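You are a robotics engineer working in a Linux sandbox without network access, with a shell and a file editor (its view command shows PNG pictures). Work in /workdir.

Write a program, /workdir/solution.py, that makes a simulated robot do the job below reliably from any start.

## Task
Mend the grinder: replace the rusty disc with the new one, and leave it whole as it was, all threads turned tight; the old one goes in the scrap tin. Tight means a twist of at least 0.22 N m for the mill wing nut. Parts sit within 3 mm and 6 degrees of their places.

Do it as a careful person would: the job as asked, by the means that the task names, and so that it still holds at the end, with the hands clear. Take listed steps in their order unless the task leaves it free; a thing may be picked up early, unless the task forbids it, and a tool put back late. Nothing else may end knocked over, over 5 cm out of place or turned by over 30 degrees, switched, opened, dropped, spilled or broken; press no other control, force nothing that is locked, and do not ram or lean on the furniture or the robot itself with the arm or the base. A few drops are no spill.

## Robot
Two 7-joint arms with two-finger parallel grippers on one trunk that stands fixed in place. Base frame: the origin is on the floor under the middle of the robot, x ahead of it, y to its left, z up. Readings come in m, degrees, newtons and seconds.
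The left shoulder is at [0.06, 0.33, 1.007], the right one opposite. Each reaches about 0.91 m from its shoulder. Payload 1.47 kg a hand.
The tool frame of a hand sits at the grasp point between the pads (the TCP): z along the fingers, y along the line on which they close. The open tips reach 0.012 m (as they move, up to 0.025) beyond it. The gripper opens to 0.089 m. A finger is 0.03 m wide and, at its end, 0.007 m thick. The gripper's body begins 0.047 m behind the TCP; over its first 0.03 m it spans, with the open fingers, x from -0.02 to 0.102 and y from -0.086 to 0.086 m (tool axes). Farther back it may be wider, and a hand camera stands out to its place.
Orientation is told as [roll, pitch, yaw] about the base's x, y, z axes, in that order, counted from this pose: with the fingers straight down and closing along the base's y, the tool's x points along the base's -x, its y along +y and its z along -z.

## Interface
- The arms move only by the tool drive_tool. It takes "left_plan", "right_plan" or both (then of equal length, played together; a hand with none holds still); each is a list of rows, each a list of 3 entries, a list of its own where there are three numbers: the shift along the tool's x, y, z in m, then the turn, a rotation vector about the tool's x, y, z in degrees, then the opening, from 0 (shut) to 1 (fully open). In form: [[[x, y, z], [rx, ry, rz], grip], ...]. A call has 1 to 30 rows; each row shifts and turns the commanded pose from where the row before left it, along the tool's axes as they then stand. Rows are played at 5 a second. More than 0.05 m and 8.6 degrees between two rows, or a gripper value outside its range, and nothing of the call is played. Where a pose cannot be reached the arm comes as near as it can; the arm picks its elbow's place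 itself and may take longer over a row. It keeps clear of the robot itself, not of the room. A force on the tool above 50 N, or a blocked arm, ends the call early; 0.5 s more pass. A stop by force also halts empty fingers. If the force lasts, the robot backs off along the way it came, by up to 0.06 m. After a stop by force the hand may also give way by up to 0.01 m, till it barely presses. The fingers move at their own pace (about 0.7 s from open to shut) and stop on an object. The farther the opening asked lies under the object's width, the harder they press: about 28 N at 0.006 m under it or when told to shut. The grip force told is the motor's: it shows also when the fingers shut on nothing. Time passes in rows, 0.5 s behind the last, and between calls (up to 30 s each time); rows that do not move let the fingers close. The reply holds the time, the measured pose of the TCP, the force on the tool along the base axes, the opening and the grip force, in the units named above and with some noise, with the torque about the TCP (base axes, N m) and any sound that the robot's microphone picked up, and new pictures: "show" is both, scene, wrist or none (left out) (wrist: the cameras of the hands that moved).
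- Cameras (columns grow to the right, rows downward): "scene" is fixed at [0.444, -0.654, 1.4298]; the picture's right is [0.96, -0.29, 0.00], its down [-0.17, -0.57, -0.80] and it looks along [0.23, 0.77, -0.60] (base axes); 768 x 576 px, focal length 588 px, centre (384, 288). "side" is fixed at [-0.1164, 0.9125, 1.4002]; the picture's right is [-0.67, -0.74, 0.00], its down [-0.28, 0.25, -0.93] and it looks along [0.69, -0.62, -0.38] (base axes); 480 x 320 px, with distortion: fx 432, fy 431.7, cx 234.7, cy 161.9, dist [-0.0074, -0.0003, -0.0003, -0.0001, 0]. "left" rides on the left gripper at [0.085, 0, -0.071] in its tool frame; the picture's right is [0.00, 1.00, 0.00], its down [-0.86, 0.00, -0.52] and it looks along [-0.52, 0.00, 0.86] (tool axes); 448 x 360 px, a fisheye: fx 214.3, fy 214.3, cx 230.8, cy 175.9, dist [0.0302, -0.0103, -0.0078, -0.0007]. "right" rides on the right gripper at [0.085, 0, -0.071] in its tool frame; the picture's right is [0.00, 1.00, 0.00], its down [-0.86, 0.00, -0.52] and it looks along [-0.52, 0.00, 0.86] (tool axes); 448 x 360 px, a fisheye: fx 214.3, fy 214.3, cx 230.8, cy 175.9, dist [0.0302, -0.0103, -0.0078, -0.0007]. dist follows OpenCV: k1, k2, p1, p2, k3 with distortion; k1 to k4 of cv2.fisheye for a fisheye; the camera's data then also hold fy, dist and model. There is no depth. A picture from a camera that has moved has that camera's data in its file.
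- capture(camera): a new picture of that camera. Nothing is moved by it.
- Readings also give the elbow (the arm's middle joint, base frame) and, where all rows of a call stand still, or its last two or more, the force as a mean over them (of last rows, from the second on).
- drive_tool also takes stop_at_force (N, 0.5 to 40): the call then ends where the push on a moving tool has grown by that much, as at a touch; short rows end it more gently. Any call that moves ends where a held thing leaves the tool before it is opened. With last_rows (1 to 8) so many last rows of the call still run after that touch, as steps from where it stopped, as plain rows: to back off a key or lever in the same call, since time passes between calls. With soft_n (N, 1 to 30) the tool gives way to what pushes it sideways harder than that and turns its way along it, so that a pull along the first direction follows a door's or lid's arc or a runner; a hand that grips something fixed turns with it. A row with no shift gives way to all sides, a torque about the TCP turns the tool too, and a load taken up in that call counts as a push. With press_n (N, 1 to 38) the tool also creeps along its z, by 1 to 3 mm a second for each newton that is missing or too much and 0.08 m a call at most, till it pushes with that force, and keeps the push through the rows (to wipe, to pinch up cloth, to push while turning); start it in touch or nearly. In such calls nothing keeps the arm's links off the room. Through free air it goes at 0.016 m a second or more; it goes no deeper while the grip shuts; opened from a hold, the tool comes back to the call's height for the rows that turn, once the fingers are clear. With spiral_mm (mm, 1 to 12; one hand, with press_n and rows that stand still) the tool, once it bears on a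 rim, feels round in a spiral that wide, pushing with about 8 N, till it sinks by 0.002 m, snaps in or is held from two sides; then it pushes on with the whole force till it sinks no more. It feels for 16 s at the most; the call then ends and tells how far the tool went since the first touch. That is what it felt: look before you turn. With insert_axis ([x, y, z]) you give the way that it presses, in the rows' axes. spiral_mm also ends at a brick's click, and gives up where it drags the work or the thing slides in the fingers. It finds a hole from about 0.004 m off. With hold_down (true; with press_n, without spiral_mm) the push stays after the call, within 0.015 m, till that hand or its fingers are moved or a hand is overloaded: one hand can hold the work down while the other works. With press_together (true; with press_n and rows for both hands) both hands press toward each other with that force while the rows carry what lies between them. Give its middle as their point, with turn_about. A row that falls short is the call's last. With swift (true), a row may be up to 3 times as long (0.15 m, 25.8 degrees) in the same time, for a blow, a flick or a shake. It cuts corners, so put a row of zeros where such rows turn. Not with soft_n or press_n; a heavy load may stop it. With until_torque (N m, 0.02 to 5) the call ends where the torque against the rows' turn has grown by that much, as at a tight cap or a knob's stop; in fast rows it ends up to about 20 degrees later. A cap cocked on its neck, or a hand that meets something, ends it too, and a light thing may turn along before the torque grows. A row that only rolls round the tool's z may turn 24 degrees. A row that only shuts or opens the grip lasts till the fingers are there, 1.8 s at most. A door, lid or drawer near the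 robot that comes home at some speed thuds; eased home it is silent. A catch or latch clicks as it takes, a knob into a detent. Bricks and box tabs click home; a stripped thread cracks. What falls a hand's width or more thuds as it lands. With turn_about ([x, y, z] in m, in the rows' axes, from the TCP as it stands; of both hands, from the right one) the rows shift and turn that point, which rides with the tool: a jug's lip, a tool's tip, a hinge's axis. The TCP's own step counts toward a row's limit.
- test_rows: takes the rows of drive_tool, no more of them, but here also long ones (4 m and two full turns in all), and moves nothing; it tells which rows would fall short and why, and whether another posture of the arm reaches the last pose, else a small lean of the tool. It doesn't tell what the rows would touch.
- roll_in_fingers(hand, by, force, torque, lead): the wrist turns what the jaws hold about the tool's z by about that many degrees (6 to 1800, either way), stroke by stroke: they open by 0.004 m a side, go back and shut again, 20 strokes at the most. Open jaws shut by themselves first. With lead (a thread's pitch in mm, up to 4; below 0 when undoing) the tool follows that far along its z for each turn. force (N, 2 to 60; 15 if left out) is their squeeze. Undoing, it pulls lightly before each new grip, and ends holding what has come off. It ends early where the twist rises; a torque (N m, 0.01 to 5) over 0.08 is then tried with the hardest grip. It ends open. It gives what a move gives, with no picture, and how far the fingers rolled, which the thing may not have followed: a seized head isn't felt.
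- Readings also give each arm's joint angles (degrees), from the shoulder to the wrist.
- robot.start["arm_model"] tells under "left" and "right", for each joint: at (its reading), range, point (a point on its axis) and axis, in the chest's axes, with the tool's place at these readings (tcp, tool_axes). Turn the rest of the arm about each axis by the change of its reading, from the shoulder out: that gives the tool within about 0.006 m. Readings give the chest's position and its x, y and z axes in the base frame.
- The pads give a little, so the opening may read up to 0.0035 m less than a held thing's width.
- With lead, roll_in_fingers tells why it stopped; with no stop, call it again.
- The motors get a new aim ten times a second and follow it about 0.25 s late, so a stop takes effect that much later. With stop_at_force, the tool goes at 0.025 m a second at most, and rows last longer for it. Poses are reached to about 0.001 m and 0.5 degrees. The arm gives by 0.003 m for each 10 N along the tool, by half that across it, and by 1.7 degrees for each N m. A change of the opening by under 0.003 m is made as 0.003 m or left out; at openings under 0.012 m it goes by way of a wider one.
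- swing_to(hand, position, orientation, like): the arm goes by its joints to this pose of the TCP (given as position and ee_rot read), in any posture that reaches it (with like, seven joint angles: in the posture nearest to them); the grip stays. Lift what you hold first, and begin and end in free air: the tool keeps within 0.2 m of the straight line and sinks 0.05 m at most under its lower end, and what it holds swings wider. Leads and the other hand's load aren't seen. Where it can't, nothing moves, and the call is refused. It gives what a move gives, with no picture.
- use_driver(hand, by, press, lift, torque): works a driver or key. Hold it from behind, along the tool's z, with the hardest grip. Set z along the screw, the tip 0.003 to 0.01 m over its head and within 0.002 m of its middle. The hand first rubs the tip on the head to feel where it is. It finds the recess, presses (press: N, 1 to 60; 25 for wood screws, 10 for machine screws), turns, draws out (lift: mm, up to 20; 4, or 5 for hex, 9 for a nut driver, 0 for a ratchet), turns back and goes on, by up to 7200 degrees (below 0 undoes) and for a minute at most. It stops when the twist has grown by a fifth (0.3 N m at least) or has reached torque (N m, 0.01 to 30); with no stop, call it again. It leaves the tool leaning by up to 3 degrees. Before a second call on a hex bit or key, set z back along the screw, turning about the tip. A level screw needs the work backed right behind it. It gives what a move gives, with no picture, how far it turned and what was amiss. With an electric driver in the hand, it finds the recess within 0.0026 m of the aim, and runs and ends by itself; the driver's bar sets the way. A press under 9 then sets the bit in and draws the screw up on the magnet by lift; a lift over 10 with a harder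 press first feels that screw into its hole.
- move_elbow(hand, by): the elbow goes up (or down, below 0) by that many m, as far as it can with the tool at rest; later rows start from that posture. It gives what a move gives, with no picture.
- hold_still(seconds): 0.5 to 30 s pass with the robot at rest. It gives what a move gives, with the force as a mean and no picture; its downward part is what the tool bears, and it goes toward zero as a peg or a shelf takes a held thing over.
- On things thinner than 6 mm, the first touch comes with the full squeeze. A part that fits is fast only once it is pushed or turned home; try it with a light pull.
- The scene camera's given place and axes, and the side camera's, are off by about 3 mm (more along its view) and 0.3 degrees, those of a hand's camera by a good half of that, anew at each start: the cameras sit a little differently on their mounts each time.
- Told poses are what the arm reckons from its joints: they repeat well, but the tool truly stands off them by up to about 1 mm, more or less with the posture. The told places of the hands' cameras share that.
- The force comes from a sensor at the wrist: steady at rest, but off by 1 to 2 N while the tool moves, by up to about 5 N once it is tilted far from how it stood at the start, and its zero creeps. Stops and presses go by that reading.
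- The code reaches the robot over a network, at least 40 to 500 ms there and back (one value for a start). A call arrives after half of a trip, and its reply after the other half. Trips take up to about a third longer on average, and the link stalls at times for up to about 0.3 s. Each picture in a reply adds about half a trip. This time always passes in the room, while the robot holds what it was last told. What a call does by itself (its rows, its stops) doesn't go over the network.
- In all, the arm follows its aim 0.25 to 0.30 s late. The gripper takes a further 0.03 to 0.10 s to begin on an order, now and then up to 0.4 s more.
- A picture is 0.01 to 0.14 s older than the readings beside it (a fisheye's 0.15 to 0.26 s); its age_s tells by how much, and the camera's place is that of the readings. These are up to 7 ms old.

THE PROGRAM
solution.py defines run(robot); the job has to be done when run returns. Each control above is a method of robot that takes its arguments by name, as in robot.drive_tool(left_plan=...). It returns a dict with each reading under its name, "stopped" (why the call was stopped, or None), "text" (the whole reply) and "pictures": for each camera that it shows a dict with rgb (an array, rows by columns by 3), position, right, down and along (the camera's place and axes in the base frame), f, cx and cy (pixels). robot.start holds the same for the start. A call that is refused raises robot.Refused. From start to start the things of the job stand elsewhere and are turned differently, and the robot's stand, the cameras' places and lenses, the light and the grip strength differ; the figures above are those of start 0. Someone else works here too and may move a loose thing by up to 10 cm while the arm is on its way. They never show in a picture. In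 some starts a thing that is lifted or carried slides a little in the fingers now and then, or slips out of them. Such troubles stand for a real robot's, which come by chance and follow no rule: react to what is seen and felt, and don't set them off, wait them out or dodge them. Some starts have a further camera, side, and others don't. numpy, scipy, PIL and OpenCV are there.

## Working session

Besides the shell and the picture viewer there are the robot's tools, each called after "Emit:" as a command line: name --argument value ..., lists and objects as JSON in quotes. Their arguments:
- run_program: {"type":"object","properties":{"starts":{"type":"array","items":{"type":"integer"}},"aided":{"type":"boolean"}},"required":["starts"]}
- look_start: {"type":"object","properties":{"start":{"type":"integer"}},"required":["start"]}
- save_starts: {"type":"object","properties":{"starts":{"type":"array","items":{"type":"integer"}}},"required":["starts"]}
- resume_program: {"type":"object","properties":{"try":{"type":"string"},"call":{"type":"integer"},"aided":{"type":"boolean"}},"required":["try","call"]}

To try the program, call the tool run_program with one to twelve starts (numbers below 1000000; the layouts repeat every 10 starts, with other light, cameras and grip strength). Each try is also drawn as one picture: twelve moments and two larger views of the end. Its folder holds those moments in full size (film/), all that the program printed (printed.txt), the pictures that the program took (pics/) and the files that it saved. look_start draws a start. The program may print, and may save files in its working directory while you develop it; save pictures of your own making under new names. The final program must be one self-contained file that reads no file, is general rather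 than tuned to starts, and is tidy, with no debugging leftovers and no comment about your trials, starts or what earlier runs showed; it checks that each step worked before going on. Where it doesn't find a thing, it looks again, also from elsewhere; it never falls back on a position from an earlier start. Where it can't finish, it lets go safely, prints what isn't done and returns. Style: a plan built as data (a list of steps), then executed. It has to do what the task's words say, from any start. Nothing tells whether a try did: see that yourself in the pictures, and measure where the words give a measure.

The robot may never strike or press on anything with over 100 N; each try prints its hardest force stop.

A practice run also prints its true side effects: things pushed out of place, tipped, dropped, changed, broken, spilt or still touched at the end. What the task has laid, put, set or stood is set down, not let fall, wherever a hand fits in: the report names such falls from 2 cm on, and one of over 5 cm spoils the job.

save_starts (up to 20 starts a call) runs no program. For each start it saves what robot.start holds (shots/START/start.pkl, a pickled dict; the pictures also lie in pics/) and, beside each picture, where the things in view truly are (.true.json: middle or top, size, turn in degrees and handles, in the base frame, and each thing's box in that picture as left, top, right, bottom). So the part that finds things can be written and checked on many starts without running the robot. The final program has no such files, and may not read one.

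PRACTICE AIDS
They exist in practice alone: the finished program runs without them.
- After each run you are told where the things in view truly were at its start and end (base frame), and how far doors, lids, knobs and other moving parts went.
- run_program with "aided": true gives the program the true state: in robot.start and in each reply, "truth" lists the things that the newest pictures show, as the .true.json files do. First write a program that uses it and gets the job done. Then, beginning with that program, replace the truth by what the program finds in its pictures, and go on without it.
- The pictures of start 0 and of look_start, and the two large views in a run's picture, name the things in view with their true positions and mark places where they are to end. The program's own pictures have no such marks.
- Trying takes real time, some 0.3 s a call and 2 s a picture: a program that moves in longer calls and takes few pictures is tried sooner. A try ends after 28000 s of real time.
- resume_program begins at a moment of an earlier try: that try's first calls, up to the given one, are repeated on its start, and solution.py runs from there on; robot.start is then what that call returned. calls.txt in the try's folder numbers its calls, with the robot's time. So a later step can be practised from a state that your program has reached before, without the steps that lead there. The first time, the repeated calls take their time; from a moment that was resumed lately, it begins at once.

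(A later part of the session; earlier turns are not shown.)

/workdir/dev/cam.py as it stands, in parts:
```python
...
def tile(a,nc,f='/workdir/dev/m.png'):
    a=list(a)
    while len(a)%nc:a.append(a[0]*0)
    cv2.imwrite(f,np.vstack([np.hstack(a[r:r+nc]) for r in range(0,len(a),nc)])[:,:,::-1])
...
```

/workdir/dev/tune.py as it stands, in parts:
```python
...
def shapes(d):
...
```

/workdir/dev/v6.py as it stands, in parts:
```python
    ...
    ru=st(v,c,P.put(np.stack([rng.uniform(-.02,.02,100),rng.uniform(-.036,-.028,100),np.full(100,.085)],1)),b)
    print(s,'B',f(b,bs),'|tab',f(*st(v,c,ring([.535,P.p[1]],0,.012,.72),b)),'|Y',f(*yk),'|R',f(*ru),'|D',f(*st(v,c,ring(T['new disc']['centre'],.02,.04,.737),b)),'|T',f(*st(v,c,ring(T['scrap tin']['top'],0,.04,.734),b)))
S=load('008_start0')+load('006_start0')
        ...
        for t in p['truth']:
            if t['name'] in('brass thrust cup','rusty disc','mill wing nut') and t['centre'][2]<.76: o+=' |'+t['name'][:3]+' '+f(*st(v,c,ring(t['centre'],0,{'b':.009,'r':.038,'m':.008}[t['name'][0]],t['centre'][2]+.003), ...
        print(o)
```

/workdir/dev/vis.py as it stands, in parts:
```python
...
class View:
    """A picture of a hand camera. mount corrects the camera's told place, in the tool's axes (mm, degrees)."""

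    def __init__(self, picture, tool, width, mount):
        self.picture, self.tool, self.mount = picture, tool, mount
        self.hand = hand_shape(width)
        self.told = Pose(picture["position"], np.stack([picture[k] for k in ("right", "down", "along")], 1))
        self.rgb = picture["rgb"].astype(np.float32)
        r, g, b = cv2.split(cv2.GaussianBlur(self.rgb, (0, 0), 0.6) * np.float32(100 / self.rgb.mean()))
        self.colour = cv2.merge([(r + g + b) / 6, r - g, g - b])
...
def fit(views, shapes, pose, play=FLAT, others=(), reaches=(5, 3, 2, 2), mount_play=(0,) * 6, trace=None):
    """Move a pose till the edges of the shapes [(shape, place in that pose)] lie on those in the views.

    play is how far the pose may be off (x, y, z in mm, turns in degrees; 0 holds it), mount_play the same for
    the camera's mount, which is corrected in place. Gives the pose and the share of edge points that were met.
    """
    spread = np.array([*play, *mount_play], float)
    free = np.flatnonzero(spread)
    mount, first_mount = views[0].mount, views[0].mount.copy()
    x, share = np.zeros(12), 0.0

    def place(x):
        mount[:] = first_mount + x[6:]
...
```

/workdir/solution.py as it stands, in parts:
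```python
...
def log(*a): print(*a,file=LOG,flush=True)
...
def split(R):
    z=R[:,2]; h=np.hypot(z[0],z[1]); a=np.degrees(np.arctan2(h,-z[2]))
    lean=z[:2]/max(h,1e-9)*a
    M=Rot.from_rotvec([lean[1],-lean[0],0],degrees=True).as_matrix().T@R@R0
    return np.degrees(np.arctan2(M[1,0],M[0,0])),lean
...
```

View /workdir/dev/m.png

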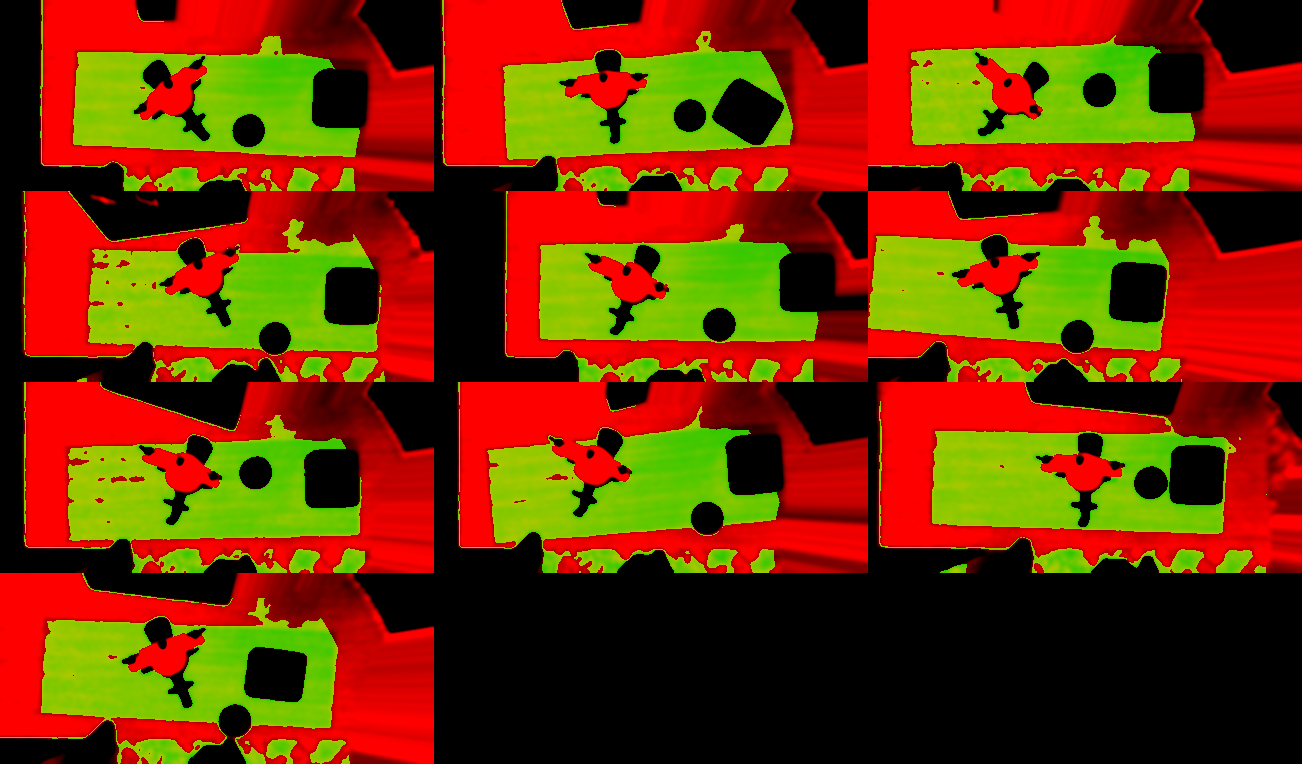

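```bash
cd /workdir/dev; grep -n -i "180" e4.py | head -8; grep -E "^(turn|back|undo|k|go|jaw)" ../runs/005_start0/log.txt | sed -n 4,12p | sed -e 's/  */ /g' | cut -c1-160; tail -5 ../runs/008_start0/calls.txt | cut -c1-400; grep -n "rise\|0.000625\|00125" e*.py | head
```

```text
20:        stroke(L,n,z,y,y+180+(15 if k==0 else 0),.000625,k==0)
36:    y=gy+180-30
37:    y=gy+180
42:        L.go([*spot,.93],180)
go p [0.6665 0.3191 0.8831] y 129.2 e [ 0. -0.2 0.1] 0.2 [-0.2 -0.2] F [-0.1 0. 0. ] T [-0.01 -0.01 0.01] w 0.05 0.0 t 9.2 
go p [0.6657 0.3201 0.8885] y 309.4 e [-0.8 0.8 0. ] 0.4 [-0.1 0.3] F [-0.5 1.6 0. ] T [ 0.04 -0.06 0.04] w 0.0168 28.0 t 50.2 stopped in row 4 (left hand): the
go p [0.6657 0.32 0.8885] y 309.3 e [-0.8 0.7 1.1] 0.3 [-0.1 0.4] F [-2.8 1.6 1.8] T [ 0.07 -0.03 0.01] w 0.0168 28.0 t 52.0 
go p [0.6657 0.32 0.8873] y 309.6 e [-0.8 0.7 0. ] 0.6 [-0.1 0.2] F [-0.7 1.7 0. ] T [ 0.03 -0.05 0.04] w 0.0168 28.4 t 59.7 stopped in row 5 (left hand): the f
go p [0.6657 0.32 0.8873] y 309.3 e [-0.8 0.7 -0.7] 0.3 [-0.1 0.3] F [-1.5 2.6 -1.3] T [ 0.04 -0.08 0.01] w 0.0168 27.8 t 60.8 
go p [0.6657 0.3201 0.8899] y 309.5 e [-0.8 0.8 0. ] 0.5 [-0.2 0.2] F [-2.7 2.5 0.6] T [ 0.08 -0.04 0.01] w 0.0168 27.7 t 68.5 stopped in row 4 (left hand): the
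go p [0.6657 0.3201 0.8899] y 309.5 e [-0.8 0.8 1.3] 0.5 [-0.1 0.3] F [-2.6 3.3 1.8] T [ 0.14 -0.05 -0.01] w 0.0168 27.7 t 70.2 
go p [0.6655 0.3202 0.8879] y 309.7 e [-1. 0.9 0. ] 0.7 [-0.2 0.4] F [-0.5 1.8 0.1] T [ 0.03 -0.03 0.04] w 0.0168 28.0 t 78.7 stopped in row 5 (left hand): the 
go p [0.6655 0.3202 0.8879] y 309.3 e [-1. 0.9 -1.3] 0.3 [-0.2 0.2] F [-1.1 2.6 -1.3] T [ 0.11 -0.04 0.04] w 0.0168 28.1 t 79.9 
250 559.7 s drive_tool
251 567.8 s drive_tool
252 576.2 s drive_tool
253 584.7 s drive_tool
254 591.2 s drive_tool
```

```bash
cd /workdir/dev; sed -n 1,34p e4.py; tail -8 ../runs/008_start0/log.txt | sed -e 's/  */ /g' | cut -c1-200
```

```text
import time
def stroke(L,xy,z,y0,y1,dz,first=False):
    way=[]
    if not first:
        way+=[(L.cp,L.cyaw,L.clean,.05/.089)]
        p=np.array([xy[0],xy[1],z]);n=int(np.ceil(abs(L.cyaw-y0)/23))
        way+=[(L.cp+(p-L.cp)*u,L.cyaw+(y0-L.cyaw)*u,L.clean,.05/.089) for u in np.arange(1,n+1)/n]
        way+=[(p,y0,L.clean,.05/.089)]
    p=np.array([xy[0],xy[1],z])
    way+=[(p,y0,L.clean,0)]
    n=int(np.ceil(abs(y1-y0)/23))
    way+=[(p+[0,0,dz*u],y0+(y1-y0)*u,L.clean,0) for u in np.arange(1,n+1)/n]
    return L.play(way,'stroke')
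def undo(robot,L,n,y,start):
    L.jaw(.05)
    L.go([n[0],n[1],.93],y,(0,0))
    L.go([n[0],n[1],.883],y,(0,0),step=.01)
    for k in range(40):
        z=.883+k*.000625
        stroke(L,n,z,y,y+180+(15 if k==0 else 0),.000625,k==0)
        if k>=start:
            p=L.cp.copy();pm=L.p.copy()
            r=L.go(p+[0,0,.004],step=.0005,stop_at_force=2)
            log('PULL',k,L.p-pm)
            if k%2==0: tr(snap(robot,'left',f'k{k}'),'nut')
            if not r['stopped']: break
            L.go(p)
        if abs(L.p[2]-L.cp[2])>.0007: L.cp[2]=L.p[2]
    L.go(L.cp+[0,0,.006]);tr(snap(robot,'left','off'),'nut')
    L.go(L.cp+[0,0,.03]);tr(snap(robot,'left','off'),'nut')
def run(robot):
    t0=time.time()
    L=Arm(robot,'left')
    g=things(robot.start,'red mill yoke')[0];c=np.array(g['centre']);gy=g['yaw']
STROKE p [0.6662 0.322 0.8946] y 129.0 e [-0.5 2.9 -0. ] 0.0 [-0.1 0.1] F [-5. 2.5 1.8] T [0.28 0.07 0.04] w 0.0161 28.0 t 537.6 
STROKE p [0.6661 0.3218 0.8934] y 128.9 e [-0.6 2.7 -0.6] -0.1 [0.1 0.2] F [-3.3 5.4 0.3] T [0.29 0.07 0.04] w 0.0161 27.9 t 545.4 
STROKE p [0.6661 0.3232 0.8932] y 129.5 e [-0.6 4.1 -0.2] 0.5 [0. 0.2] F [-3. 7.6 1.8] T [0.23 0.08 0.05] w 0.0161 28.1 t 552.3 
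STROKE p [0.6674 0.324 0.8932] y 129.3 e [0.7 4.9 0.4] 0.3 [-0.1 0.4] F [-1.8 9.3 2.3] T [ 0.21 -0.05 0.07] w 0.0161 27.7 t 559.7 
STROKE p [0.6663 0.3232 0.893 ] y 129.7 e [-0.4 4.1 0.9] 0.7 [0.1 0.4] F [-3.3 9.6 3.5] T [ 0.23 -0.01 0.06] w 0.0161 28.2 t 567.8 
STROKE p [0.6661 0.3223 0.8925] y 129.4 e [-0.6 3.2 1. ] 0.4 [0.1 0.1] F [-4.6 9.4 4.2] T [0.23 0.23 0.06] w 0.0161 28.1 t 576.2 
STROKE p [0.666 0.3182 0.8905] y 128.8 e [-0.7 -0.9 -0.4] -0.2 [ 0. -0.] F [-3.7 6.4 2.4] T [0.28 0. 0.06] w 0.0161 27.4 t 584.7 
STROKE p [0.6692 0.3129 0.8896] y 128.8 e [ 2.5 -6.2 -0.7] -0.2 [ 0.6 -0.9] F [ 4.5 0.6 -0.1] T [-0.07 -0.11 0.04] w 0.0161 28.0 t 591.2 
```

```bash
mkdir -p /workdir/dev/src; cd /workdir/dev/src
cat > a.py <<'E'
"""Mend the corn grinder: swap its rusty disc for the new one and put the old one in the scrap tin.

Things are found by their colour in the hand cameras, then measured by fitting models of their edges.
The job is the list PLAN at the end of this file. Lengths are in m (shapes in mm), angles in degrees.
"""
from dataclasses import dataclass

import cv2
import numpy as np
from scipy.spatial.distance import cdist
from scipy.spatial.transform import Rotation

MM = 0.001
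UP = np.array([0.0, 0.0, 1.0])


class Setback(Exception):
    """A step didn't work this time."""


# ---------------------------------------------------------------- geometry

def turn(rotvec):
    return Rotation.from_rotvec(np.asarray(rotvec, float), degrees=True).as_matrix()


def norm(v):
    return np.linalg.norm(v, axis=-1)


def unit(v):
    return v / np.maximum(norm(v), 1e-12)[..., None]


def bearing(v):
    return float(np.degrees(np.arctan2(v[1], v[0])))


def wrap(angle, period=360.0):
    return (angle + period / 2) % period - period / 2


def grid(radius, step):
    """Level offsets that fill a circle."""
    line = step * np.arange(-int(radius / step), int(radius / step) + 1)
    offsets = np.stack(np.meshgrid(line, line, 0.0), -1).reshape(-1, 3)
    return offsets[norm(offsets) <= radius]


class Pose:
    """A rigid placement; a * b puts b into a's frame."""

    def __init__(self, p=(0, 0, 0), R=None, yaw=0.0):
        self.p = np.array(p, float)
        self.R = turn([0, 0, yaw]) if R is None else R

    def __mul__(self, other):
        return Pose(self.put(other.p), self.R @ other.R)

    def inverse(self):
        return Pose(-self.R.T @ self.p, self.R.T)

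    def put(self, points):
        return np.asarray(points, float) @ self.R.T + self.p

    def moved(self, shift=(0, 0, 0), rotvec=(0, 0, 0)):
        return Pose(self.p + shift, turn(rotvec) @ self.R)

    @property
    def yaw(self):
        return bearing(self.R[:, 0])

    @property
    def tilt(self):
        return float(np.degrees(np.arccos(np.clip(self.R[2, 2], -1, 1))))


E
cat > b.py <<'E'
# ---------------------------------------------------------------- shapes (mm)

def circle(r, z, x=0.0, n=32):
    a = 2 * np.pi * (np.arange(n) + 0.5) / n
    return np.stack([x + r * np.cos(a), r * np.sin(a), np.full(n, float(z))], 1)


def hexagon(flats, z):
    return circle(flats / np.sqrt(3), z, n=6)


def box(x0, x1, y0, y1, z0, z1):
    return [np.array([[x0, y0, z], [x1, y0, z], [x1, y1, z], [x0, y1, z]], float) for z in (z0, z1)]


def along(a, b, spacing):
    n = max(1, round(norm(b - a) / spacing))
    return a + np.outer((np.arange(n) + 0.5) / n, b - a)


class Shape:
    """Convex solids, with points on those of their edges that show well in a picture."""

    def __init__(self, spacing=1.5):
        self.spacing = spacing * MM
        self.solids, self.hulls = [], []
        self.edges = np.zeros((0, 13))  # point, direction, the normals of its two faces, whether a crease counts
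        self.points = np.zeros((0, 3))

    def edge(self, a, b, normal1, normal2, crease):
        points = along(a, b, self.spacing)
        rest = np.tile(np.r_[unit(b - a), normal1, normal2, crease], (len(points), 1))
        self.edges = np.vstack([self.edges, np.hstack([points, rest])])

    def solid(self, low, high, show=""):
        """Add the hull of two outlines. show: t, b, s for the contour of top, bottom, sides; T, S for creases too."""
        low, high = low * MM, high * MM
        low2, high2 = np.roll(low, -1, 0), np.roll(high, -1, 0)
        up = unit(high.mean(0) - low.mean(0))
        sides = unit(np.cross(low2 - low, high - low))
        sides *= np.sign(((low - low.mean(0)) * sides).sum(1))[:, None]
        self.solids.append((np.vstack([sides, up, -up]), np.r_[(sides * low).sum(1), up @ high[0], -up @ low[0]]))
        self.hulls.append(np.vstack([low, high]))
        for i, side in enumerate(sides):
            if "t" in show.lower():
                self.edge(high[i], high2[i], side, up, "T" in show)
            if "b" in show:
                self.edge(low[i], low2[i], side, -up, False)
            if "s" in show.lower():
                self.edge(low[i], high[i], side, sides[i - 1], "S" in show)
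        lines = zip([*low, *high, *low], [*low2, *high2, *high])
        points = np.vstack([self.points, low, high, *(along(a, b, 8 * MM) for a, b in lines)])
        self.points = points[np.unique(np.round(points / (6 * MM)), axis=0, return_index=True)[1]]
        return self

    def hole(self, outline):
        """Add the rim of a hole in an upward face."""
        for a, b in zip(outline * MM, np.roll(outline, -1, 0) * MM):
            self.edge(a, b, UP, UP, True)
        return self

    def hides(self, points, eye):
        """Which of the points this shape hides from the eye (both in its own frame)."""
        hidden = np.zeros(len(points), bool)
        for normals, offsets in self.solids:
            start = points @ normals.T - offsets + 0.3 * MM
            slope = (eye - points) @ normals.T
            cross = -start / np.where(slope == 0, 1e-12, slope)
            hidden |= np.where(slope < 0, cross, 0).max(1) < np.where(slope >= 0, cross, 1).min(1)
        return hidden

    def gap(self, points):
        """About how near the points (in its own frame) come to this shape; below 0 inside it."""
        return min((points @ normals.T - offsets).max(1).min() for normals, offsets in self.solids)


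STUD_X = 66
STUD_TOP = 142
KNOB_TOP = 152


def body_shape():
    s = Shape()
    s.solid(circle(27, 0), circle(27, 64))
    s.solid(circle(47.9, 64, n=48), circle(47.9, 67.8, n=48), "T")
    s.solid(circle(44, 70, n=48), circle(44, 79, n=48), "T")
    s.solid(hexagon(12, 79), hexagon(12, 105)).solid(hexagon(12, 105), hexagon(9.8, 106), "T")
    s.solid(*box(-70, 70, -12, 12, 58, 68))
    for x in (-STUD_X, STUD_X):
        s.solid(circle(10.7, 68, x), circle(9, 118, x), "Ts")
        s.solid(circle(4.1, 118, x, 24), circle(4.1, STUD_TOP - 1, x, 24), "s")
        s.solid(circle(4.1, STUD_TOP - 1, x, 24), circle(3.1, STUD_TOP, x, 24), "T")
    hopper = [circle(r, y, n=40)[:, [0, 2, 1]] + [0, 0, 36.8] for r, y in ((22.8, 30), (36.7, 97))]
    s.solid(*hopper, "ts")
    s.solid(*box(-33.5, 33.5, -82.5, -73.7, 0, 55.8), "T")
    s.solid(*box(-11, 11, -124, -27, 0, 20))
    return s.solid(*box(-10.6, 10.6, -131.6, -119.4, 0, 45.7), "T")


def disc_shape():
    s = Shape()
    s.solid(circle(44, 0, n=48), circle(44, 5.3, n=48), "tb").solid(circle(44, 5.3), circle(17, 9))
    return s.solid(hexagon(28, 9), hexagon(28, 21), "TS").hole(hexagon(12.7, 21))


def cup_shape():
    return Shape(1.0).solid(circle(13, 0), circle(13, 13.5), "tbs").solid(circle(13, 13.5), circle(10.8, 16), "t")


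def yoke_shape():
    s = Shape()
    s.solid(*box(-79, 79, -12, 12, 0, 7.2), "tbs").solid(circle(11, 8), circle(10, 18))
    s.solid(circle(8.6, 22), circle(8.6, 32.2), "ts").solid(circle(8.6, 32.2), circle(7.2, 34), "t")
    return s.hole(circle(4.5, 7.2, -STUD_X, 24)).hole(circle(4.5, 7.2, STUD_X, 24))


def nut_shape():
    s = Shape(1.0)
    s.solid(circle(8.2, 0), circle(8.6, 11.7), "Ts").hole(circle(4.2, 11.7, n=24))
    wing = np.array([[8, 0, 2], [13.1, 0, 4.6], [18.5, 0, 11.8], [18.5, 0, 19.8], [16.2, 0, 21.6], [12, 0, 20.8],
                     [8, 0, 13.1]])
    for side in (-1, 1):
        s.solid(wing * [side, 1, 1] - [0, 2, 0], wing * [side, 1, 1] + [0, 2, 0], "tbs")
    return s


def tip_length(width):
    """How far the finger tips stand beyond the TCP at this opening."""
    return MM * np.interp(width / MM, [0, 17, 35, 45, 55, 70, 89], [24.2, 24.9, 24.4, 23.4, 21.8, 18.3, 12.1])


def hand_shape(width, with_camera=False):
    s, half, tip = Shape(), width / MM / 2, tip_length(width) / MM
    for side in (-1, 1):
        for x, inner, outer, back, front in ((16, -0.3, 8.5, -45, 0.5), (18, 4, 15, -45, -16), (20, 2, 38, -95, -36)):
            s.solid(*box(-x, x, side * (half + inner), side * (half + outer), tip + back, tip + front))
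    return s.solid(*box(-40, 102 if with_camera else 40, -86, 86, -200, -47))


BODY, DISC, CUP, YOKE, NUT = body_shape(), disc_shape(), cup_shape(), yoke_shape(), nut_shape()


E
cat > c.py <<'E'
# ---------------------------------------------------------------- pictures

# log(red / green) and log(green / blue) of each material, counted from the gripper's white housing.
TINTS = {"wood": (0.20, 0.38), "dark wood": (0.29, 0.38), "tiles": (0.33, 0.55), "red": (0.85, 0.12),
         "rust": (0.44, 0.28), "steel": (0.02, 0.04), "brass": (0.25, 0.80), "blue": (-0.22, -0.19)}


class View:
    """A picture of a hand camera. mount corrects the camera's told place, in the tool's axes (mm, degrees)."""

    def __init__(self, picture, told, tool, width, mount):
        self.picture, self.told, self.tool, self.mount = picture, told, tool, mount
        self.hand = hand_shape(width)
        rgb = picture["rgb"].astype(np.float32)
        self.size = np.array(rgb.shape[1::-1])
        r, g, b = cv2.split(cv2.GaussianBlur(rgb, (0, 0), 0.6) * np.float32(100 / rgb.mean()))
        self.colour = cv2.merge([(r + g + b) / 6, r - g, g - b])
        tint = -np.diff(np.log(cv2.GaussianBlur(rgb, (0, 0), 1.0) + 6), axis=2)
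        middle = self.size[0] // 2
        self.tint = tint - np.median(tint[-22:-4, middle - 35:middle + 35], (0, 1))

    @property
    def camera(self):
        return self.told.moved(self.tool.R @ self.mount[:3] * MM, self.tool.R @ self.mount[3:])

    def bend(self, angle):
        return angle * np.polyval([*self.picture["dist"][3::-1], 1], np.minimum(angle, 1.3) ** 2)

    def project(self, points):
        camera, pic = self.camera, self.picture
        d = (points - camera.p) @ camera.R
        radius = self.bend(np.arctan2(norm(d[..., :2]), d[..., 2]))
        return unit(d[..., :2]) * radius[..., None] * (pic["f"], pic["fy"]) + (pic["cx"], pic["cy"])

    def on_level(self, pixels, z):
        """Where the rays of these pixels meet the level z."""
        camera, pic = self.camera, self.picture
        d = (pixels - (pic["cx"], pic["cy"])) / (pic["f"], pic["fy"])
        angles = np.linspace(0, 1.5, 150)
        angle = np.interp(norm(d), self.bend(angles), angles)[:, None]
        rays = np.hstack([unit(d) * np.sin(angle), np.cos(angle)]) @ camera.R.T
        return camera.p + rays * (z - camera.p[2]) / np.minimum(rays[:, 2:], -0.05)

    def inside(self, pixels):
        return ((pixels > 6) & (pixels < self.size - 6)).all(-1) & (norm(pixels - self.size / 2) < self.size[0] / 2)

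    @staticmethod
    def sample(image, pixels):
        return cv2.remap(image, pixels.astype(np.float32), None, cv2.INTER_LINEAR, borderMode=cv2.BORDER_REPLICATE)

    def free_of(self, solids):
        """Mask of the pixels that neither the hand nor the solids [(shape, pose)] cover."""
        mask = self.inside(np.indices(self.size).T).astype(np.uint8, order="C")
        for shape, pose in ((self.hand, self.tool), *solids):
            for hull in shape.hulls:
                cv2.fillConvexPoly(mask, cv2.convexHull(self.project(pose.put(hull)).round().astype(np.int32)), 0)
        return cv2.erode(mask, np.ones((5, 5), np.uint8)) > 0

    def patches(self, material, z, others=(), bridge=3):
        """Patches of a material's tint, taken to lie at the level z: [(pose, length, width)], largest first."""
        labels = norm(self.tint[:, :, None] - np.array(list(TINTS.values()))).argmin(2)
        mask = ((labels == list(TINTS).index(material)) & self.free_of(others)).astype(np.uint8)
        mask = cv2.morphologyEx(mask, cv2.MORPH_OPEN, np.ones((2, 2) if material == "steel" else (3, 3), np.uint8))
        mask = cv2.morphologyEx(mask, cv2.MORPH_CLOSE, np.ones((bridge, bridge), np.uint8))
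        found = []
        outlines = cv2.findContours(mask, cv2.RETR_EXTERNAL, cv2.CHAIN_APPROX_NONE)[0]
        for outline in sorted(outlines, key=cv2.contourArea, reverse=True):
            if cv2.contourArea(outline) >= 12:
                centre, (a, b), yaw = cv2.minAreaRect(self.on_level(outline[:, 0], z)[:, :2].astype(np.float32))
                found.append((Pose((*centre, z), yaw=yaw if a > b else yaw + 90), max(a, b), min(a, b)))
        return found

    def edges(self, shape, pose, others=()):
        """The shape's edge points that show here: their indices, and their normals in the picture."""
        eye, e = self.camera.p, shape.edges
        sight = pose.inverse().put(eye) - e[:, :3]
        front1, front2 = (sight * e[:, 6:9]).sum(1) > 0, (sight * e[:, 9:12]).sum(1) > 0
        index = np.flatnonzero((front1 != front2) | (front1 & (e[:, 12] > 0)))
        points = pose.put(e[index, :3])
        pixels = self.project(points)
        tangent = self.project(points + MM * e[index, 3:6] @ pose.R.T) - pixels
        seen = self.inside(pixels) & (norm(tangent) > 0.12)
        for solid, at in ((shape, pose), (self.hand, self.tool), *others):
            back = at.inverse()
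            seen[seen] = ~solid.hides(back.put(points[seen]), back.put(eye))
        return index[seen], unit(tangent[seen, ::-1] * (1, -1))

    def nearest_edge(self, pixels, normals, reach):
        """The best colour edge within reach (pixels) along each normal: its place and its strength."""
        steps = np.arange(-reach - 1.5, reach + 1.51, 0.5)
        across = pixels[:, None] + steps[:, None] * normals[:, None]
        tangent = (normals[:, ::-1] * (1, -1))[:, None]
        profile = sum(self.sample(self.colour, across + k * tangent) for k in (-1, 0, 1)) / 3
        slope = norm(profile[:, 4:] - profile[:, :-4])
        left, mid, right, steps = slope[:, :-2], slope[:, 1:-1], slope[:, 2:], steps[3:-3]
        worth = np.where((mid >= left) & (mid > right), mid * np.exp(-(steps / reach) ** 2), 0)
        best = (np.arange(len(pixels)), worth.argmax(1))
        peak = np.maximum(2 * mid[best] - left[best] - right[best], 1e-6)
        offset = steps[best[1]] + np.clip(0.25 * (right[best] - left[best]) / peak, -0.25, 0.25)
        return pixels + offset[:, None] * normals, np.where(worth[best] > 0, mid[best], 0)

    def match(self, shape, poses, shifts, others=()):
        """Of all these poses with all these shifts, the one whose edges show best."""
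        best, best_score = poses[0], 0.0
        for pose in poses:
            index, normals = self.edges(shape, pose, others)
            if len(index) >= 10:
                stride = 1 + len(index) // 160
                index, normals = index[::stride], normals[::stride]
                pixels = self.project(pose.put(shape.edges[index, :3]) + shifts[:, None])
                slope = norm(self.sample(self.colour, pixels + normals) - self.sample(self.colour, pixels - normals))
                scores = (slope / (slope + 12)).sum(1) / (len(index) + 8)
                if scores.max() > best_score:
                    best, best_score = pose.moved(shifts[scores.argmax()]), scores.max()
        return best


# How far a fit may move a pose or the camera's mount: x, y, z in mm, then the turns about them; 0 holds it.
LEVEL = (20, 20, 0, 0, 0, 20)
ANY_HEIGHT = (20, 20, 20, 0, 0, 20)
RIGID = (0, 0, 0, 0, 0, 0)
MOUNT_PLAY = (2, 2, 0, 0.2, 0.2, 0.2)


def fit(views, shapes, pose, play=LEVEL, others=(), reaches=(4, 3, 2, 2), mount_play=RIGID, axes=np.eye(3)):
    """Move a pose till the edges of the shapes [(shape, place in that pose)] lie on those in the views.

    Gives the pose and the share of its edge points that were met. The camera's mount is corrected in place.
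    """
    spread = np.array([*play, *mount_play], float)
    free = np.flatnonzero(spread)
    mount, first_mount = views[0].mount, views[0].mount.copy()
    x, share = np.zeros(12), 0.0

    def place(x):
        mount[:] = first_mount + x[6:]
        return pose.moved(axes @ x[:3] * MM, axes @ x[3:6])

    def misfit(x):
        now = place(x)
        return np.concatenate([((v.project(now.put(p)) - goal) * n).sum(1) for v, p, n, goal, _ in found])

    for reach in reaches:
        now, found = place(x), []
        solids = [(shape, now * at) for shape, at in shapes]
        for view in views:
            for k, (shape, at) in enumerate(shapes):
                index, normals = view.edges(*solids[k], [*solids[:k], *solids[k + 1:], *others])
                if len(index):
                    points = at.put(shape.edges[index, :3])
                    goal, strength = view.nearest_edge(view.project(now.put(points)), normals, reach)
                    found.append((view, points, normals, goal, strength))
        if sum(len(f[1]) for f in found) < 15:
            return place(0 * x), 0.0
        strength = np.concatenate([f[4] for f in found])
        trust = 0.3 * strength ** 2 / (strength ** 2 + 10 ** 2)
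        error = misfit(x)
        slopes = np.stack([(misfit(x + 0.05 * np.eye(12)[i]) - error) / 0.05 for i in free], 1)
        step = np.zeros(len(free))
        for _ in range(8):
            weight = trust / (1 + ((error + slopes @ step) / (0.3 * reach)) ** 2) ** 2
            normal = slopes.T @ (weight[:, None] * slopes) + np.diag(spread[free] ** -2.0)
            step = -np.linalg.solve(normal, slopes.T @ (weight * error) + x[free] / spread[free] ** 2)
        x[free] += step
        share = float(np.mean((np.abs(error + slopes @ step) < 1) & (strength > 5)))
    return place(x), share


def fit_one(view, shape, pose, play=LEVEL, others=(), **options):
    return fit([view], [(shape, Pose())], pose, play, others, **options)


def turned(pose, angles):
    return [pose.moved(rotvec=(0, 0, angle)) for angle in angles]


def board_outline(view, grinder, others):
    """The outline of the pale board that the grinder stands on."""
    pixels = np.indices(view.size).T
    distance = norm(view.on_level(pixels.reshape(-1, 2), grinder.p[2]) - grinder.p).reshape(pixels.shape[:2])
    red, yellow = cv2.split(cv2.GaussianBlur(view.tint, (0, 0), 1.5))
    wood = view.free_of(others) & (yellow > 0.2) & (yellow < 0.55) & (distance < 0.7)
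    hue, around = red / np.maximum(yellow, 0.2), wood & (distance < 0.14)
    pale = (wood & (hue < np.median(hue[around]) + 0.1)).astype(np.uint8)
    count, labels = cv2.connectedComponents(cv2.morphologyEx(pale, cv2.MORPH_OPEN, np.ones((9, 9), np.uint8)))
    touching = np.flatnonzero(np.bincount(labels[around], minlength=count)[1:] > 0.1 * around.sum()) + 1
    if not len(touching):
        return None
    return cv2.convexHull(view.on_level(pixels[np.isin(labels, touching)], grinder.p[2])[:, :2].astype(np.float32))


E
cat > d.py <<'E'
# ---------------------------------------------------------------- arms

# A stance is [x, y, z, yaw, lean x, lean y] of a tool. Its yaw runs on past 180; the lean is where the fingers point.
FINGERS_DOWN = np.diag([-1.0, 1.0, -1.0])
FULL_OPENING = 0.089


def stance(p, yaw, lean=(0, 0)):
    return np.array([*p, yaw, *lean], float)


def raised(s, height, yaw=0.0):
    return s + [0, 0, height, yaw, 0, 0]


def pose_of(s):
    return Pose(s[:3], turn([s[5], -s[4], 0]) @ turn([0, 0, s[3]]) @ FINGERS_DOWN)


def stance_of(pose, near_yaw):
    fingers = pose.R[:, 2]
    lean = unit(fingers[:2]) * np.degrees(np.arctan2(norm(fingers[:2]), -fingers[2]))
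    yaw = bearing((turn([-lean[1], lean[0], 0]) @ pose.R @ FINGERS_DOWN)[:, 0])
    return stance(pose.p, near_yaw + wrap(yaw - near_yaw), lean)


def camera_of(picture):
    return Pose(picture["position"], np.stack([picture[k] for k in ("right", "down", "along")], 1))


class Arm:
    """One arm with its gripper and camera. Rows count from the commanded stance, so that is kept as aim."""

    def __init__(self, robot, hand):
        self.robot, self.hand = robot, hand
        self.side = 1 if hand == "left" else -1
        self.shoulder = np.array(robot.start["chest position"]) + (0.06, 0.33 * self.side, 0)
        self.read(robot.start)
        self.aim, self.opening = self.now.copy(), self.width
        self.tool_in_camera = camera_of(robot.start["pictures"][hand]).inverse() * self.tool
        self.mount = np.zeros(6)
        self.load, self.held = None, None  # the part in the jaws, and its pose in the tool's frame

    def read(self, reply):
        def reading(name):
            return np.array(reply[f"{self.hand}_{name}"], float)

        rotation = Rotation.from_euler("xyz", reading("ee_rot"), degrees=True).as_matrix()
        self.tool = Pose(reading("position"), rotation @ FINGERS_DOWN)
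        self.width, self.force, self.twist = float(reading("width")), reading("wrist_force"), reading("wrist_torque")[2]
        roll = self.side * reading("joint angles")[6]
        self.now = stance_of(self.tool, 180 * self.side + roll)
        self.yaw_range = self.now[3] - roll + np.array([-168, 168])

    def look(self):
        picture = self.robot.capture(camera=self.hand)["pictures"][self.hand]
        told = camera_of(picture)
        return View(picture, told, told * self.tool_in_camera, self.width, self.mount)

    def outward(self, p):
        return unit(p[:2] - self.shoulder[:2])

    def easy_yaw(self, p):
        """The yaw at this place that leaves the wrist about in the middle of its range."""
        return 180 * self.side + bearing(self.outward(p))

    def spare_reach(self, s):
        """How much farther out the tool could go, with a margin."""
        wrist = s[:3] - 0.247 * pose_of(s).R[:, 2] - self.shoulder
        return np.sqrt(max(0.6488 ** 2 - wrist[2] ** 2, 0)) + 0.068 - norm(wrist[:2])

    def leaned(self, s, direction=None):
        """The stance, leaned outward (or that way) just enough to be in reach."""
        step = np.r_[0, 0, 0, 0, self.outward(s) if direction is None else direction]
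        return next((s + k * step for k in range(60) if self.spare_reach(s + k * step) >= 0), s + 60 * step)

    def drawn_in(self, s):
        """The stance, moved toward the shoulder just enough to be in reach."""
        return s + np.r_[min(self.spare_reach(s), 0) * self.outward(s), 0, 0, 0, 0]

    def play(self, way, **options):
        """Drive through these stances, one to a row. Tells whether the move was stopped."""
        for first in range(0, len(way), 30):
            rows, last = [], pose_of(self.aim)
            for self.aim in way[first:first + 30]:
                step, last = last.inverse() * pose_of(self.aim), pose_of(self.aim)
                rows.append([step.p.tolist(), Rotation.from_matrix(step.R).as_rotvec(degrees=True).tolist(),
                             min(self.opening / FULL_OPENING, 1.0)])
            reply = self.robot.drive_tool(**{self.hand + "_plan": rows}, **options)
            self.read(reply)
            stopped = bool(reply["stopped"])
            short = norm(self.now[:3] - self.aim[:3]) > 7 * MM or norm(self.now[3:] - self.aim[3:]) > 5
            if stopped or short or "press_n" in options:
                self.aim = self.now.copy()
            if self.load and self.width < self.load.width / 2:
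                part, self.load = self.load, None
                part.pose, part.mounted = self.tool * self.held, False
                raise Setback(f"the {part.name} slipped out of the fingers")
            if stopped:
                return True
            if short and "press_n" not in options:
                raise Setback(f"the {self.hand} arm fell short of its aim")
        return False

    def line(self, goal, start=None, step=0.035, angle=8.0):
        start = self.aim if start is None else start
        change = goal - start
        count = int(np.ceil(max(norm(change[:3]) / step, norm(change[3:]) / angle, 1e-9)))
        return [start + change * (k + 1) / count for k in range(count)]

    def go(self, *goals):
        """Move through free air by way of these stances; long turns are made on the spot."""
        way = [self.aim]
        for goal in goals:
            if abs(goal[3] - way[-1][3]) > 60:
                way += self.line(raised(way[-1], 0, goal[3] - way[-1][3]), way[-1], angle=22.5)
            way += self.line(goal, way[-1])
        if self.play(way[1:] + way[-1:]):
            raise Setback(f"the {self.hand} arm met something on its way")
        self.aim = self.aim + 0.4 * (self.now - self.aim)

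    def settle(self, goal):
        """Go to a stance in free air and work off what the arm misses it by."""
        self.go(goal)
        for _ in range(3):
            miss = goal - self.now
            if norm(miss[:2]) < 0.2 * MM and abs(miss[3]) < 0.3:
                break
            self.play([self.aim + miss] * 2)
        self.aim = self.now.copy()

    def feel(self, goal, force, step=0.004):
        """Move slowly toward a stance; tells whether a touch ended the move."""
        return self.play(self.line(goal, step=step), stop_at_force=force)

    def jaws(self, opening):
        self.opening = opening
        self.play([self.aim])


E
cat > e.py <<'E'
# ---------------------------------------------------------------- the job

@dataclass(eq=False)
class Part:
    name: str
    shape: Shape
    material: str
    seat: Pose       # its place in the grinder
    entry: float     # how far above its seat it first meets the shaft or the studs
    symmetry: float  # the turn after which it looks the same
    grip_yaw: float  # the tool's yaw, counted from the part's
    grip_z: float    # the TCP's height over the part's base
    width: float     # between the pads
    mounted: bool = True
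    pose: Pose = None  # where it was last seen lying loose


def make_parts():
    def seat(z, x=0):
        return Pose((x * MM, 0, z * MM))

    parts = [
        Part("first wing nut", NUT, "steel", seat(126, -STUD_X), 0.016, 180, 0, 0.027, 0.0168),
        Part("second wing nut", NUT, "steel", seat(126, STUD_X), 0.016, 180, 0, 0.027, 0.0168),
        Part("yoke", YOKE, "red", seat(118), 0.024, 180, 0, 0.026, 0.024),
        Part("thrust cup", CUP, "brass", seat(100), 0.006, 30, 0, 0.027, 0.026),
        Part("rusty disc", DISC, "rust", seat(79), 0.027, 60, 30, 0.037, 0.028),
        Part("new disc", DISC, "steel", seat(79), 0.027, 60, 30, 0.037, 0.028, mounted=False),
    ]
    return {part.name: part for part in parts}


LOOKOUTS = [stance((0.56, y, 1.03), 170, (25, 0)) for y in (0.2, 0.4, 0.0)]
GOOD_FIT = 0.5       # share of edge points met, from which a thing counts as seen
SAFE_HEIGHT = 0.195  # of the TCP over the board: a held part clears the grinder
LOW_HEIGHT = 0.085   # the same, for everything else on the board
OPEN = 0.05          # the jaws pass every part, and the wings of a nut
MAX_LEAN = 15
PITCH = 1.25 * MM
THREAD = 8 * MM      # how far a nut runs from its first thread to its seat
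TIGHT = 0.36         # N m, with a margin over the 0.22 asked for
TIN_SIZE, TIN_FLOOR, TIN_RIM = (0.15, 0.13), 0.004, 0.022
TIN = Shape().solid(*box(-75, 75, -65, 65, 0, 22))


class Job:
    def __init__(self, robot):
        self.left, self.right = Arm(robot, "left"), Arm(robot, "right")
        self.parts = make_parts()
        self.grinder = self.first_place = self.board = self.tin = None

    # ------------------------------------------------------------ what is where

    @property
    def level(self):
        return self.grinder.p[2]

    def place_of(self, part):
        return self.grinder * part.seat if part.mounted else part.pose

    def assembly(self):
        return [(BODY, Pose())] + [(p.shape, p.seat) for p in self.parts.values() if p.mounted]

    def solids(self, but=None, view=None):
        """Everything known as [(shape, pose)], apart from one thing; a held part only for a view of it."""
        loads = [arm.load for arm in (self.left, self.right)]
        solids = [] if but is BODY else [(BODY, self.grinder)]
        solids += [(p.shape, self.place_of(p)) for p in self.parts.values()
                   if p is not but and p not in loads and self.place_of(p)]
        if view:
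            solids += [(arm.load.shape, view.tool * arm.held) for arm in (self.left, self.right)
                       if arm.load and arm.load is not but]
        return solids

    def obstacles(self, but):
        """Points on everything but this part."""
        solids = self.solids(but) + [(TIN, self.tin)] * (self.tin is not None)
        return np.vstack([pose.put(shape.points) for shape, pose in solids])

    def on_board(self, p):
        """How far inside the board's edge a point is."""
        return cv2.pointPolygonTest(self.board, (float(p[0]), float(p[1])), True)

    # ------------------------------------------------------------ seeing

    def spot_grinder(self, view):
        """Find the whole grinder by its red yoke, whose known length also tells the height."""
        for patch, length, _ in view.patches("red", view.camera.p[2] - 0.25, bridge=9)[:3]:
            top = view.camera.p + (patch.p - view.camera.p) * 0.158 / length
            seed = Pose(top - 0.124 * UP, yaw=patch.yaw)
            poses = [pose.moved(unit(top - view.camera.p) * d)
                     for pose in turned(seed, (-4, 0, 4, 176, 180, 184)) for d in (-0.02, -0.01, 0, 0.01, 0.02)]
            pose = view.match(BODY, poses, grid(0.012, 0.002), [(YOKE, seed.moved(0.118 * UP))])
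            pose, share = fit([view], self.assembly(), pose, ANY_HEIGHT, reaches=(6, 4, 3, 2, 2))
            if share > GOOD_FIT:
                self.grinder = pose
                return True
        return False

    def sight_grinder(self, view, radius=0.006):
        others = self.solids(BODY, view)
        pose = view.match(BODY, turned(self.grinder, np.arange(-radius, radius * 1.01, 0.006) * 500),
                          grid(radius, max(0.0015, radius / 40)), others)
        pose, share = fit_one(view, BODY, pose, LEVEL, [(s, pose * at) for s, at in self.assembly()[1:]] + others)
        if share > GOOD_FIT:
            self.grinder = pose
        return share > GOOD_FIT

    def sight_mounted(self, view, part):
        """How high the part stands over its seat; None if it doesn't show there. Notes how a nut's wings stand."""
        others, seat = self.solids(part, view), self.grinder * part.seat
        poses = turned(seat, range(0, 180, 6)) if part.shape is NUT else [seat]
        pose = view.match(part.shape, poses, np.outer(np.arange(-MM, part.entry + 2 * MM, MM), UP), others)
        pose, share = fit_one(view, part.shape, pose, (0.3, 0.3, 3, 0, 0, 0 if part.shape is CUP else 5), others)
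        if share < GOOD_FIT:
            return None
        if part.shape is NUT:
            part.seat = Pose(part.seat.p, yaw=pose.yaw - self.grinder.yaw)
        return pose.p[2] - seat.p[2]

    def sight_loose(self, view, part):
        """Look for a part that stands loose, first where it was, then wherever its tint shows."""
        others = self.solids(part, view)
        size = np.ptp(part.shape.points, axis=0)
        seeds = [patch for patch, length, _ in view.patches(part.material, self.level + size[2] / 2, others, 7)
                 if 0.35 < length / size[0] < 1.6 and self.on_board(patch.p) > -0.1][:6]
        if part.pose:
            seeds = [part.pose] + sorted(seeds, key=lambda seed: norm(seed.p - part.pose.p))
        for seed in seeds:
            angles = {CUP: [0], YOKE: range(-6, 7, 3)}.get(part.shape, np.arange(0, part.symmetry, 6))
            pose = view.match(part.shape, turned(Pose((*seed.p[:2], self.level), yaw=seed.yaw), angles),
                              grid(0.012, 0.0015), others)
            pose, share = fit_one(view, part.shape, pose, LEVEL, others)
            if share > GOOD_FIT:
                part.pose = pose
                return True
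        return False

    def sight_tin(self, view):
        for patch, length, width in view.patches("blue", self.level + TIN_RIM, bridge=15)[:2]:
            if np.allclose((length, width), TIN_SIZE, atol=0.022):
                self.tin = Pose((*patch.p[:2], self.level), yaw=patch.yaw)
                return True
        return False

    def sight_held(self, arm, view):
        """Measure how the part lies in the jaws."""
        part = arm.load
        play = (3, 0.2, 0.3, 0.3, 0 if part.shape is CUP else 1, {CUP: 0, NUT: 8}.get(part.shape, 0.3))
        pose, share = fit_one(view, part.shape, view.tool * arm.held, play, axes=view.tool.R)
        if share > GOOD_FIT:
            arm.held = view.tool.inverse() * pose
        return share > GOOD_FIT

    def search(self, arm, name, sight, last_place=None):
        """Look from one place after another till sight(view) finds the thing."""
        spots = [s * (1, arm.side, 1, arm.side, 1, 1) for s in LOOKOUTS]
        if last_place:
            over = np.r_[last_place.p[:2], self.level + SAFE_HEIGHT]
            spots = [arm.drawn_in(stance(over, arm.easy_yaw(over) + d)) for d in (0, 100, -100)] + spots
        for spot in spots:
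            self.travel(arm, spot)
            if sight(arm.look()):
                return
        raise Setback(f"the {name} is nowhere to be seen")

    # ------------------------------------------------------------ moving about

    def rest(self, arm):
        home = stance((0.38, 0.38 * arm.side, 1.06), np.clip(arm.aim[3], *(150 * np.array([-1, 1]) + 180 * arm.side)))
        if norm(arm.aim[:3] - home[:3]) > 0.02:
            self.travel(arm, home)

    def travel(self, arm, goal):
        """Go up, across and down, no higher than what stands on the way calls for."""
        other = self.right if arm is self.left else self.left
        if goal[0] > 0.45:
            self.rest(other)
        start = arm.aim
        if self.grinder is None or (norm(goal[:2] - start[:2]) < 0.01 and norm(goal[3:] - start[3:]) < 10):
            return arm.go(goal)
        near = norm(along(start[:2], goal[:2], 0.01) - self.grinder.p[:2]).min() < 0.23
        z = self.level + (SAFE_HEIGHT if near else LOW_HEIGHT)
        arm.go(*(arm.drawn_in(raised(s, z - s[2])) if s[2] < z else s for s in (start, goal)), goal)

    def clearance(self, s, points):
        """The room round the open hand in this stance; it also keeps from whatever stands past the board's ends."""
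        tool = pose_of(s)
        beyond = tool.put(HAND.points)[:, 1] - np.clip(tool.put(HAND.points)[:, 1], *self.board_ends)
        return min(HAND.gap(tool.inverse().put(points)), 0.07 - np.abs(beyond).max())

    @property
    def board_ends(self):
        return self.board[:, 0, 1].min(), self.board[:, 0, 1].max()

    def grasp_for(self, arm, part):
        """The best stance to take a part in: with room, little lean and an easy wrist."""
        pose, points = self.place_of(part), self.obstacles(part)
        p, easy = pose.p + part.grip_z * UP, arm.easy_yaw(pose.p)
        yaws = easy + wrap(pose.yaw + part.grip_yaw + np.arange(0, 360, part.symmetry) - easy)
        options = []
        for yaw in yaws[np.abs(yaws - easy) < 135]:
            forward = turn([0, 0, yaw])[:2, 0]
            s = arm.leaned(stance(p, yaw), forward * np.sign(forward @ arm.outward(p)))
            room = 0.02 if part.mounted else min(self.clearance(s, points), 0.02)
            options.append((norm(s[4:]) - room / MM + abs(yaw - easy) / 60, s))
        return min(options, key=lambda option: option[0])[1]

    def free_spot(self, arm, part, wish):
        """The stance that sets the held part down on bare board, as near to the wish as there is room."""
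        full = [pose.put(shape.points) for shape, pose in ((p.shape, self.grinder * p.seat) for p in self.parts.values())]
        points = np.vstack([self.obstacles(part), *full])
        places = self.grinder.p + grid(0.5, 0.01)
        for p in places[np.argsort(norm(places[:, :2] - wish[:2]))]:
            if self.on_board(p) < 0.03 or arm.spare_reach(stance(p + LOW_HEIGHT * UP, 0)) < 0.005:
                continue
            for yaw in arm.easy_yaw(p) + np.array([0, 30, -30, 60, -60, 90, -90]):
                pose = Pose(p, yaw=yaw - part.grip_yaw)
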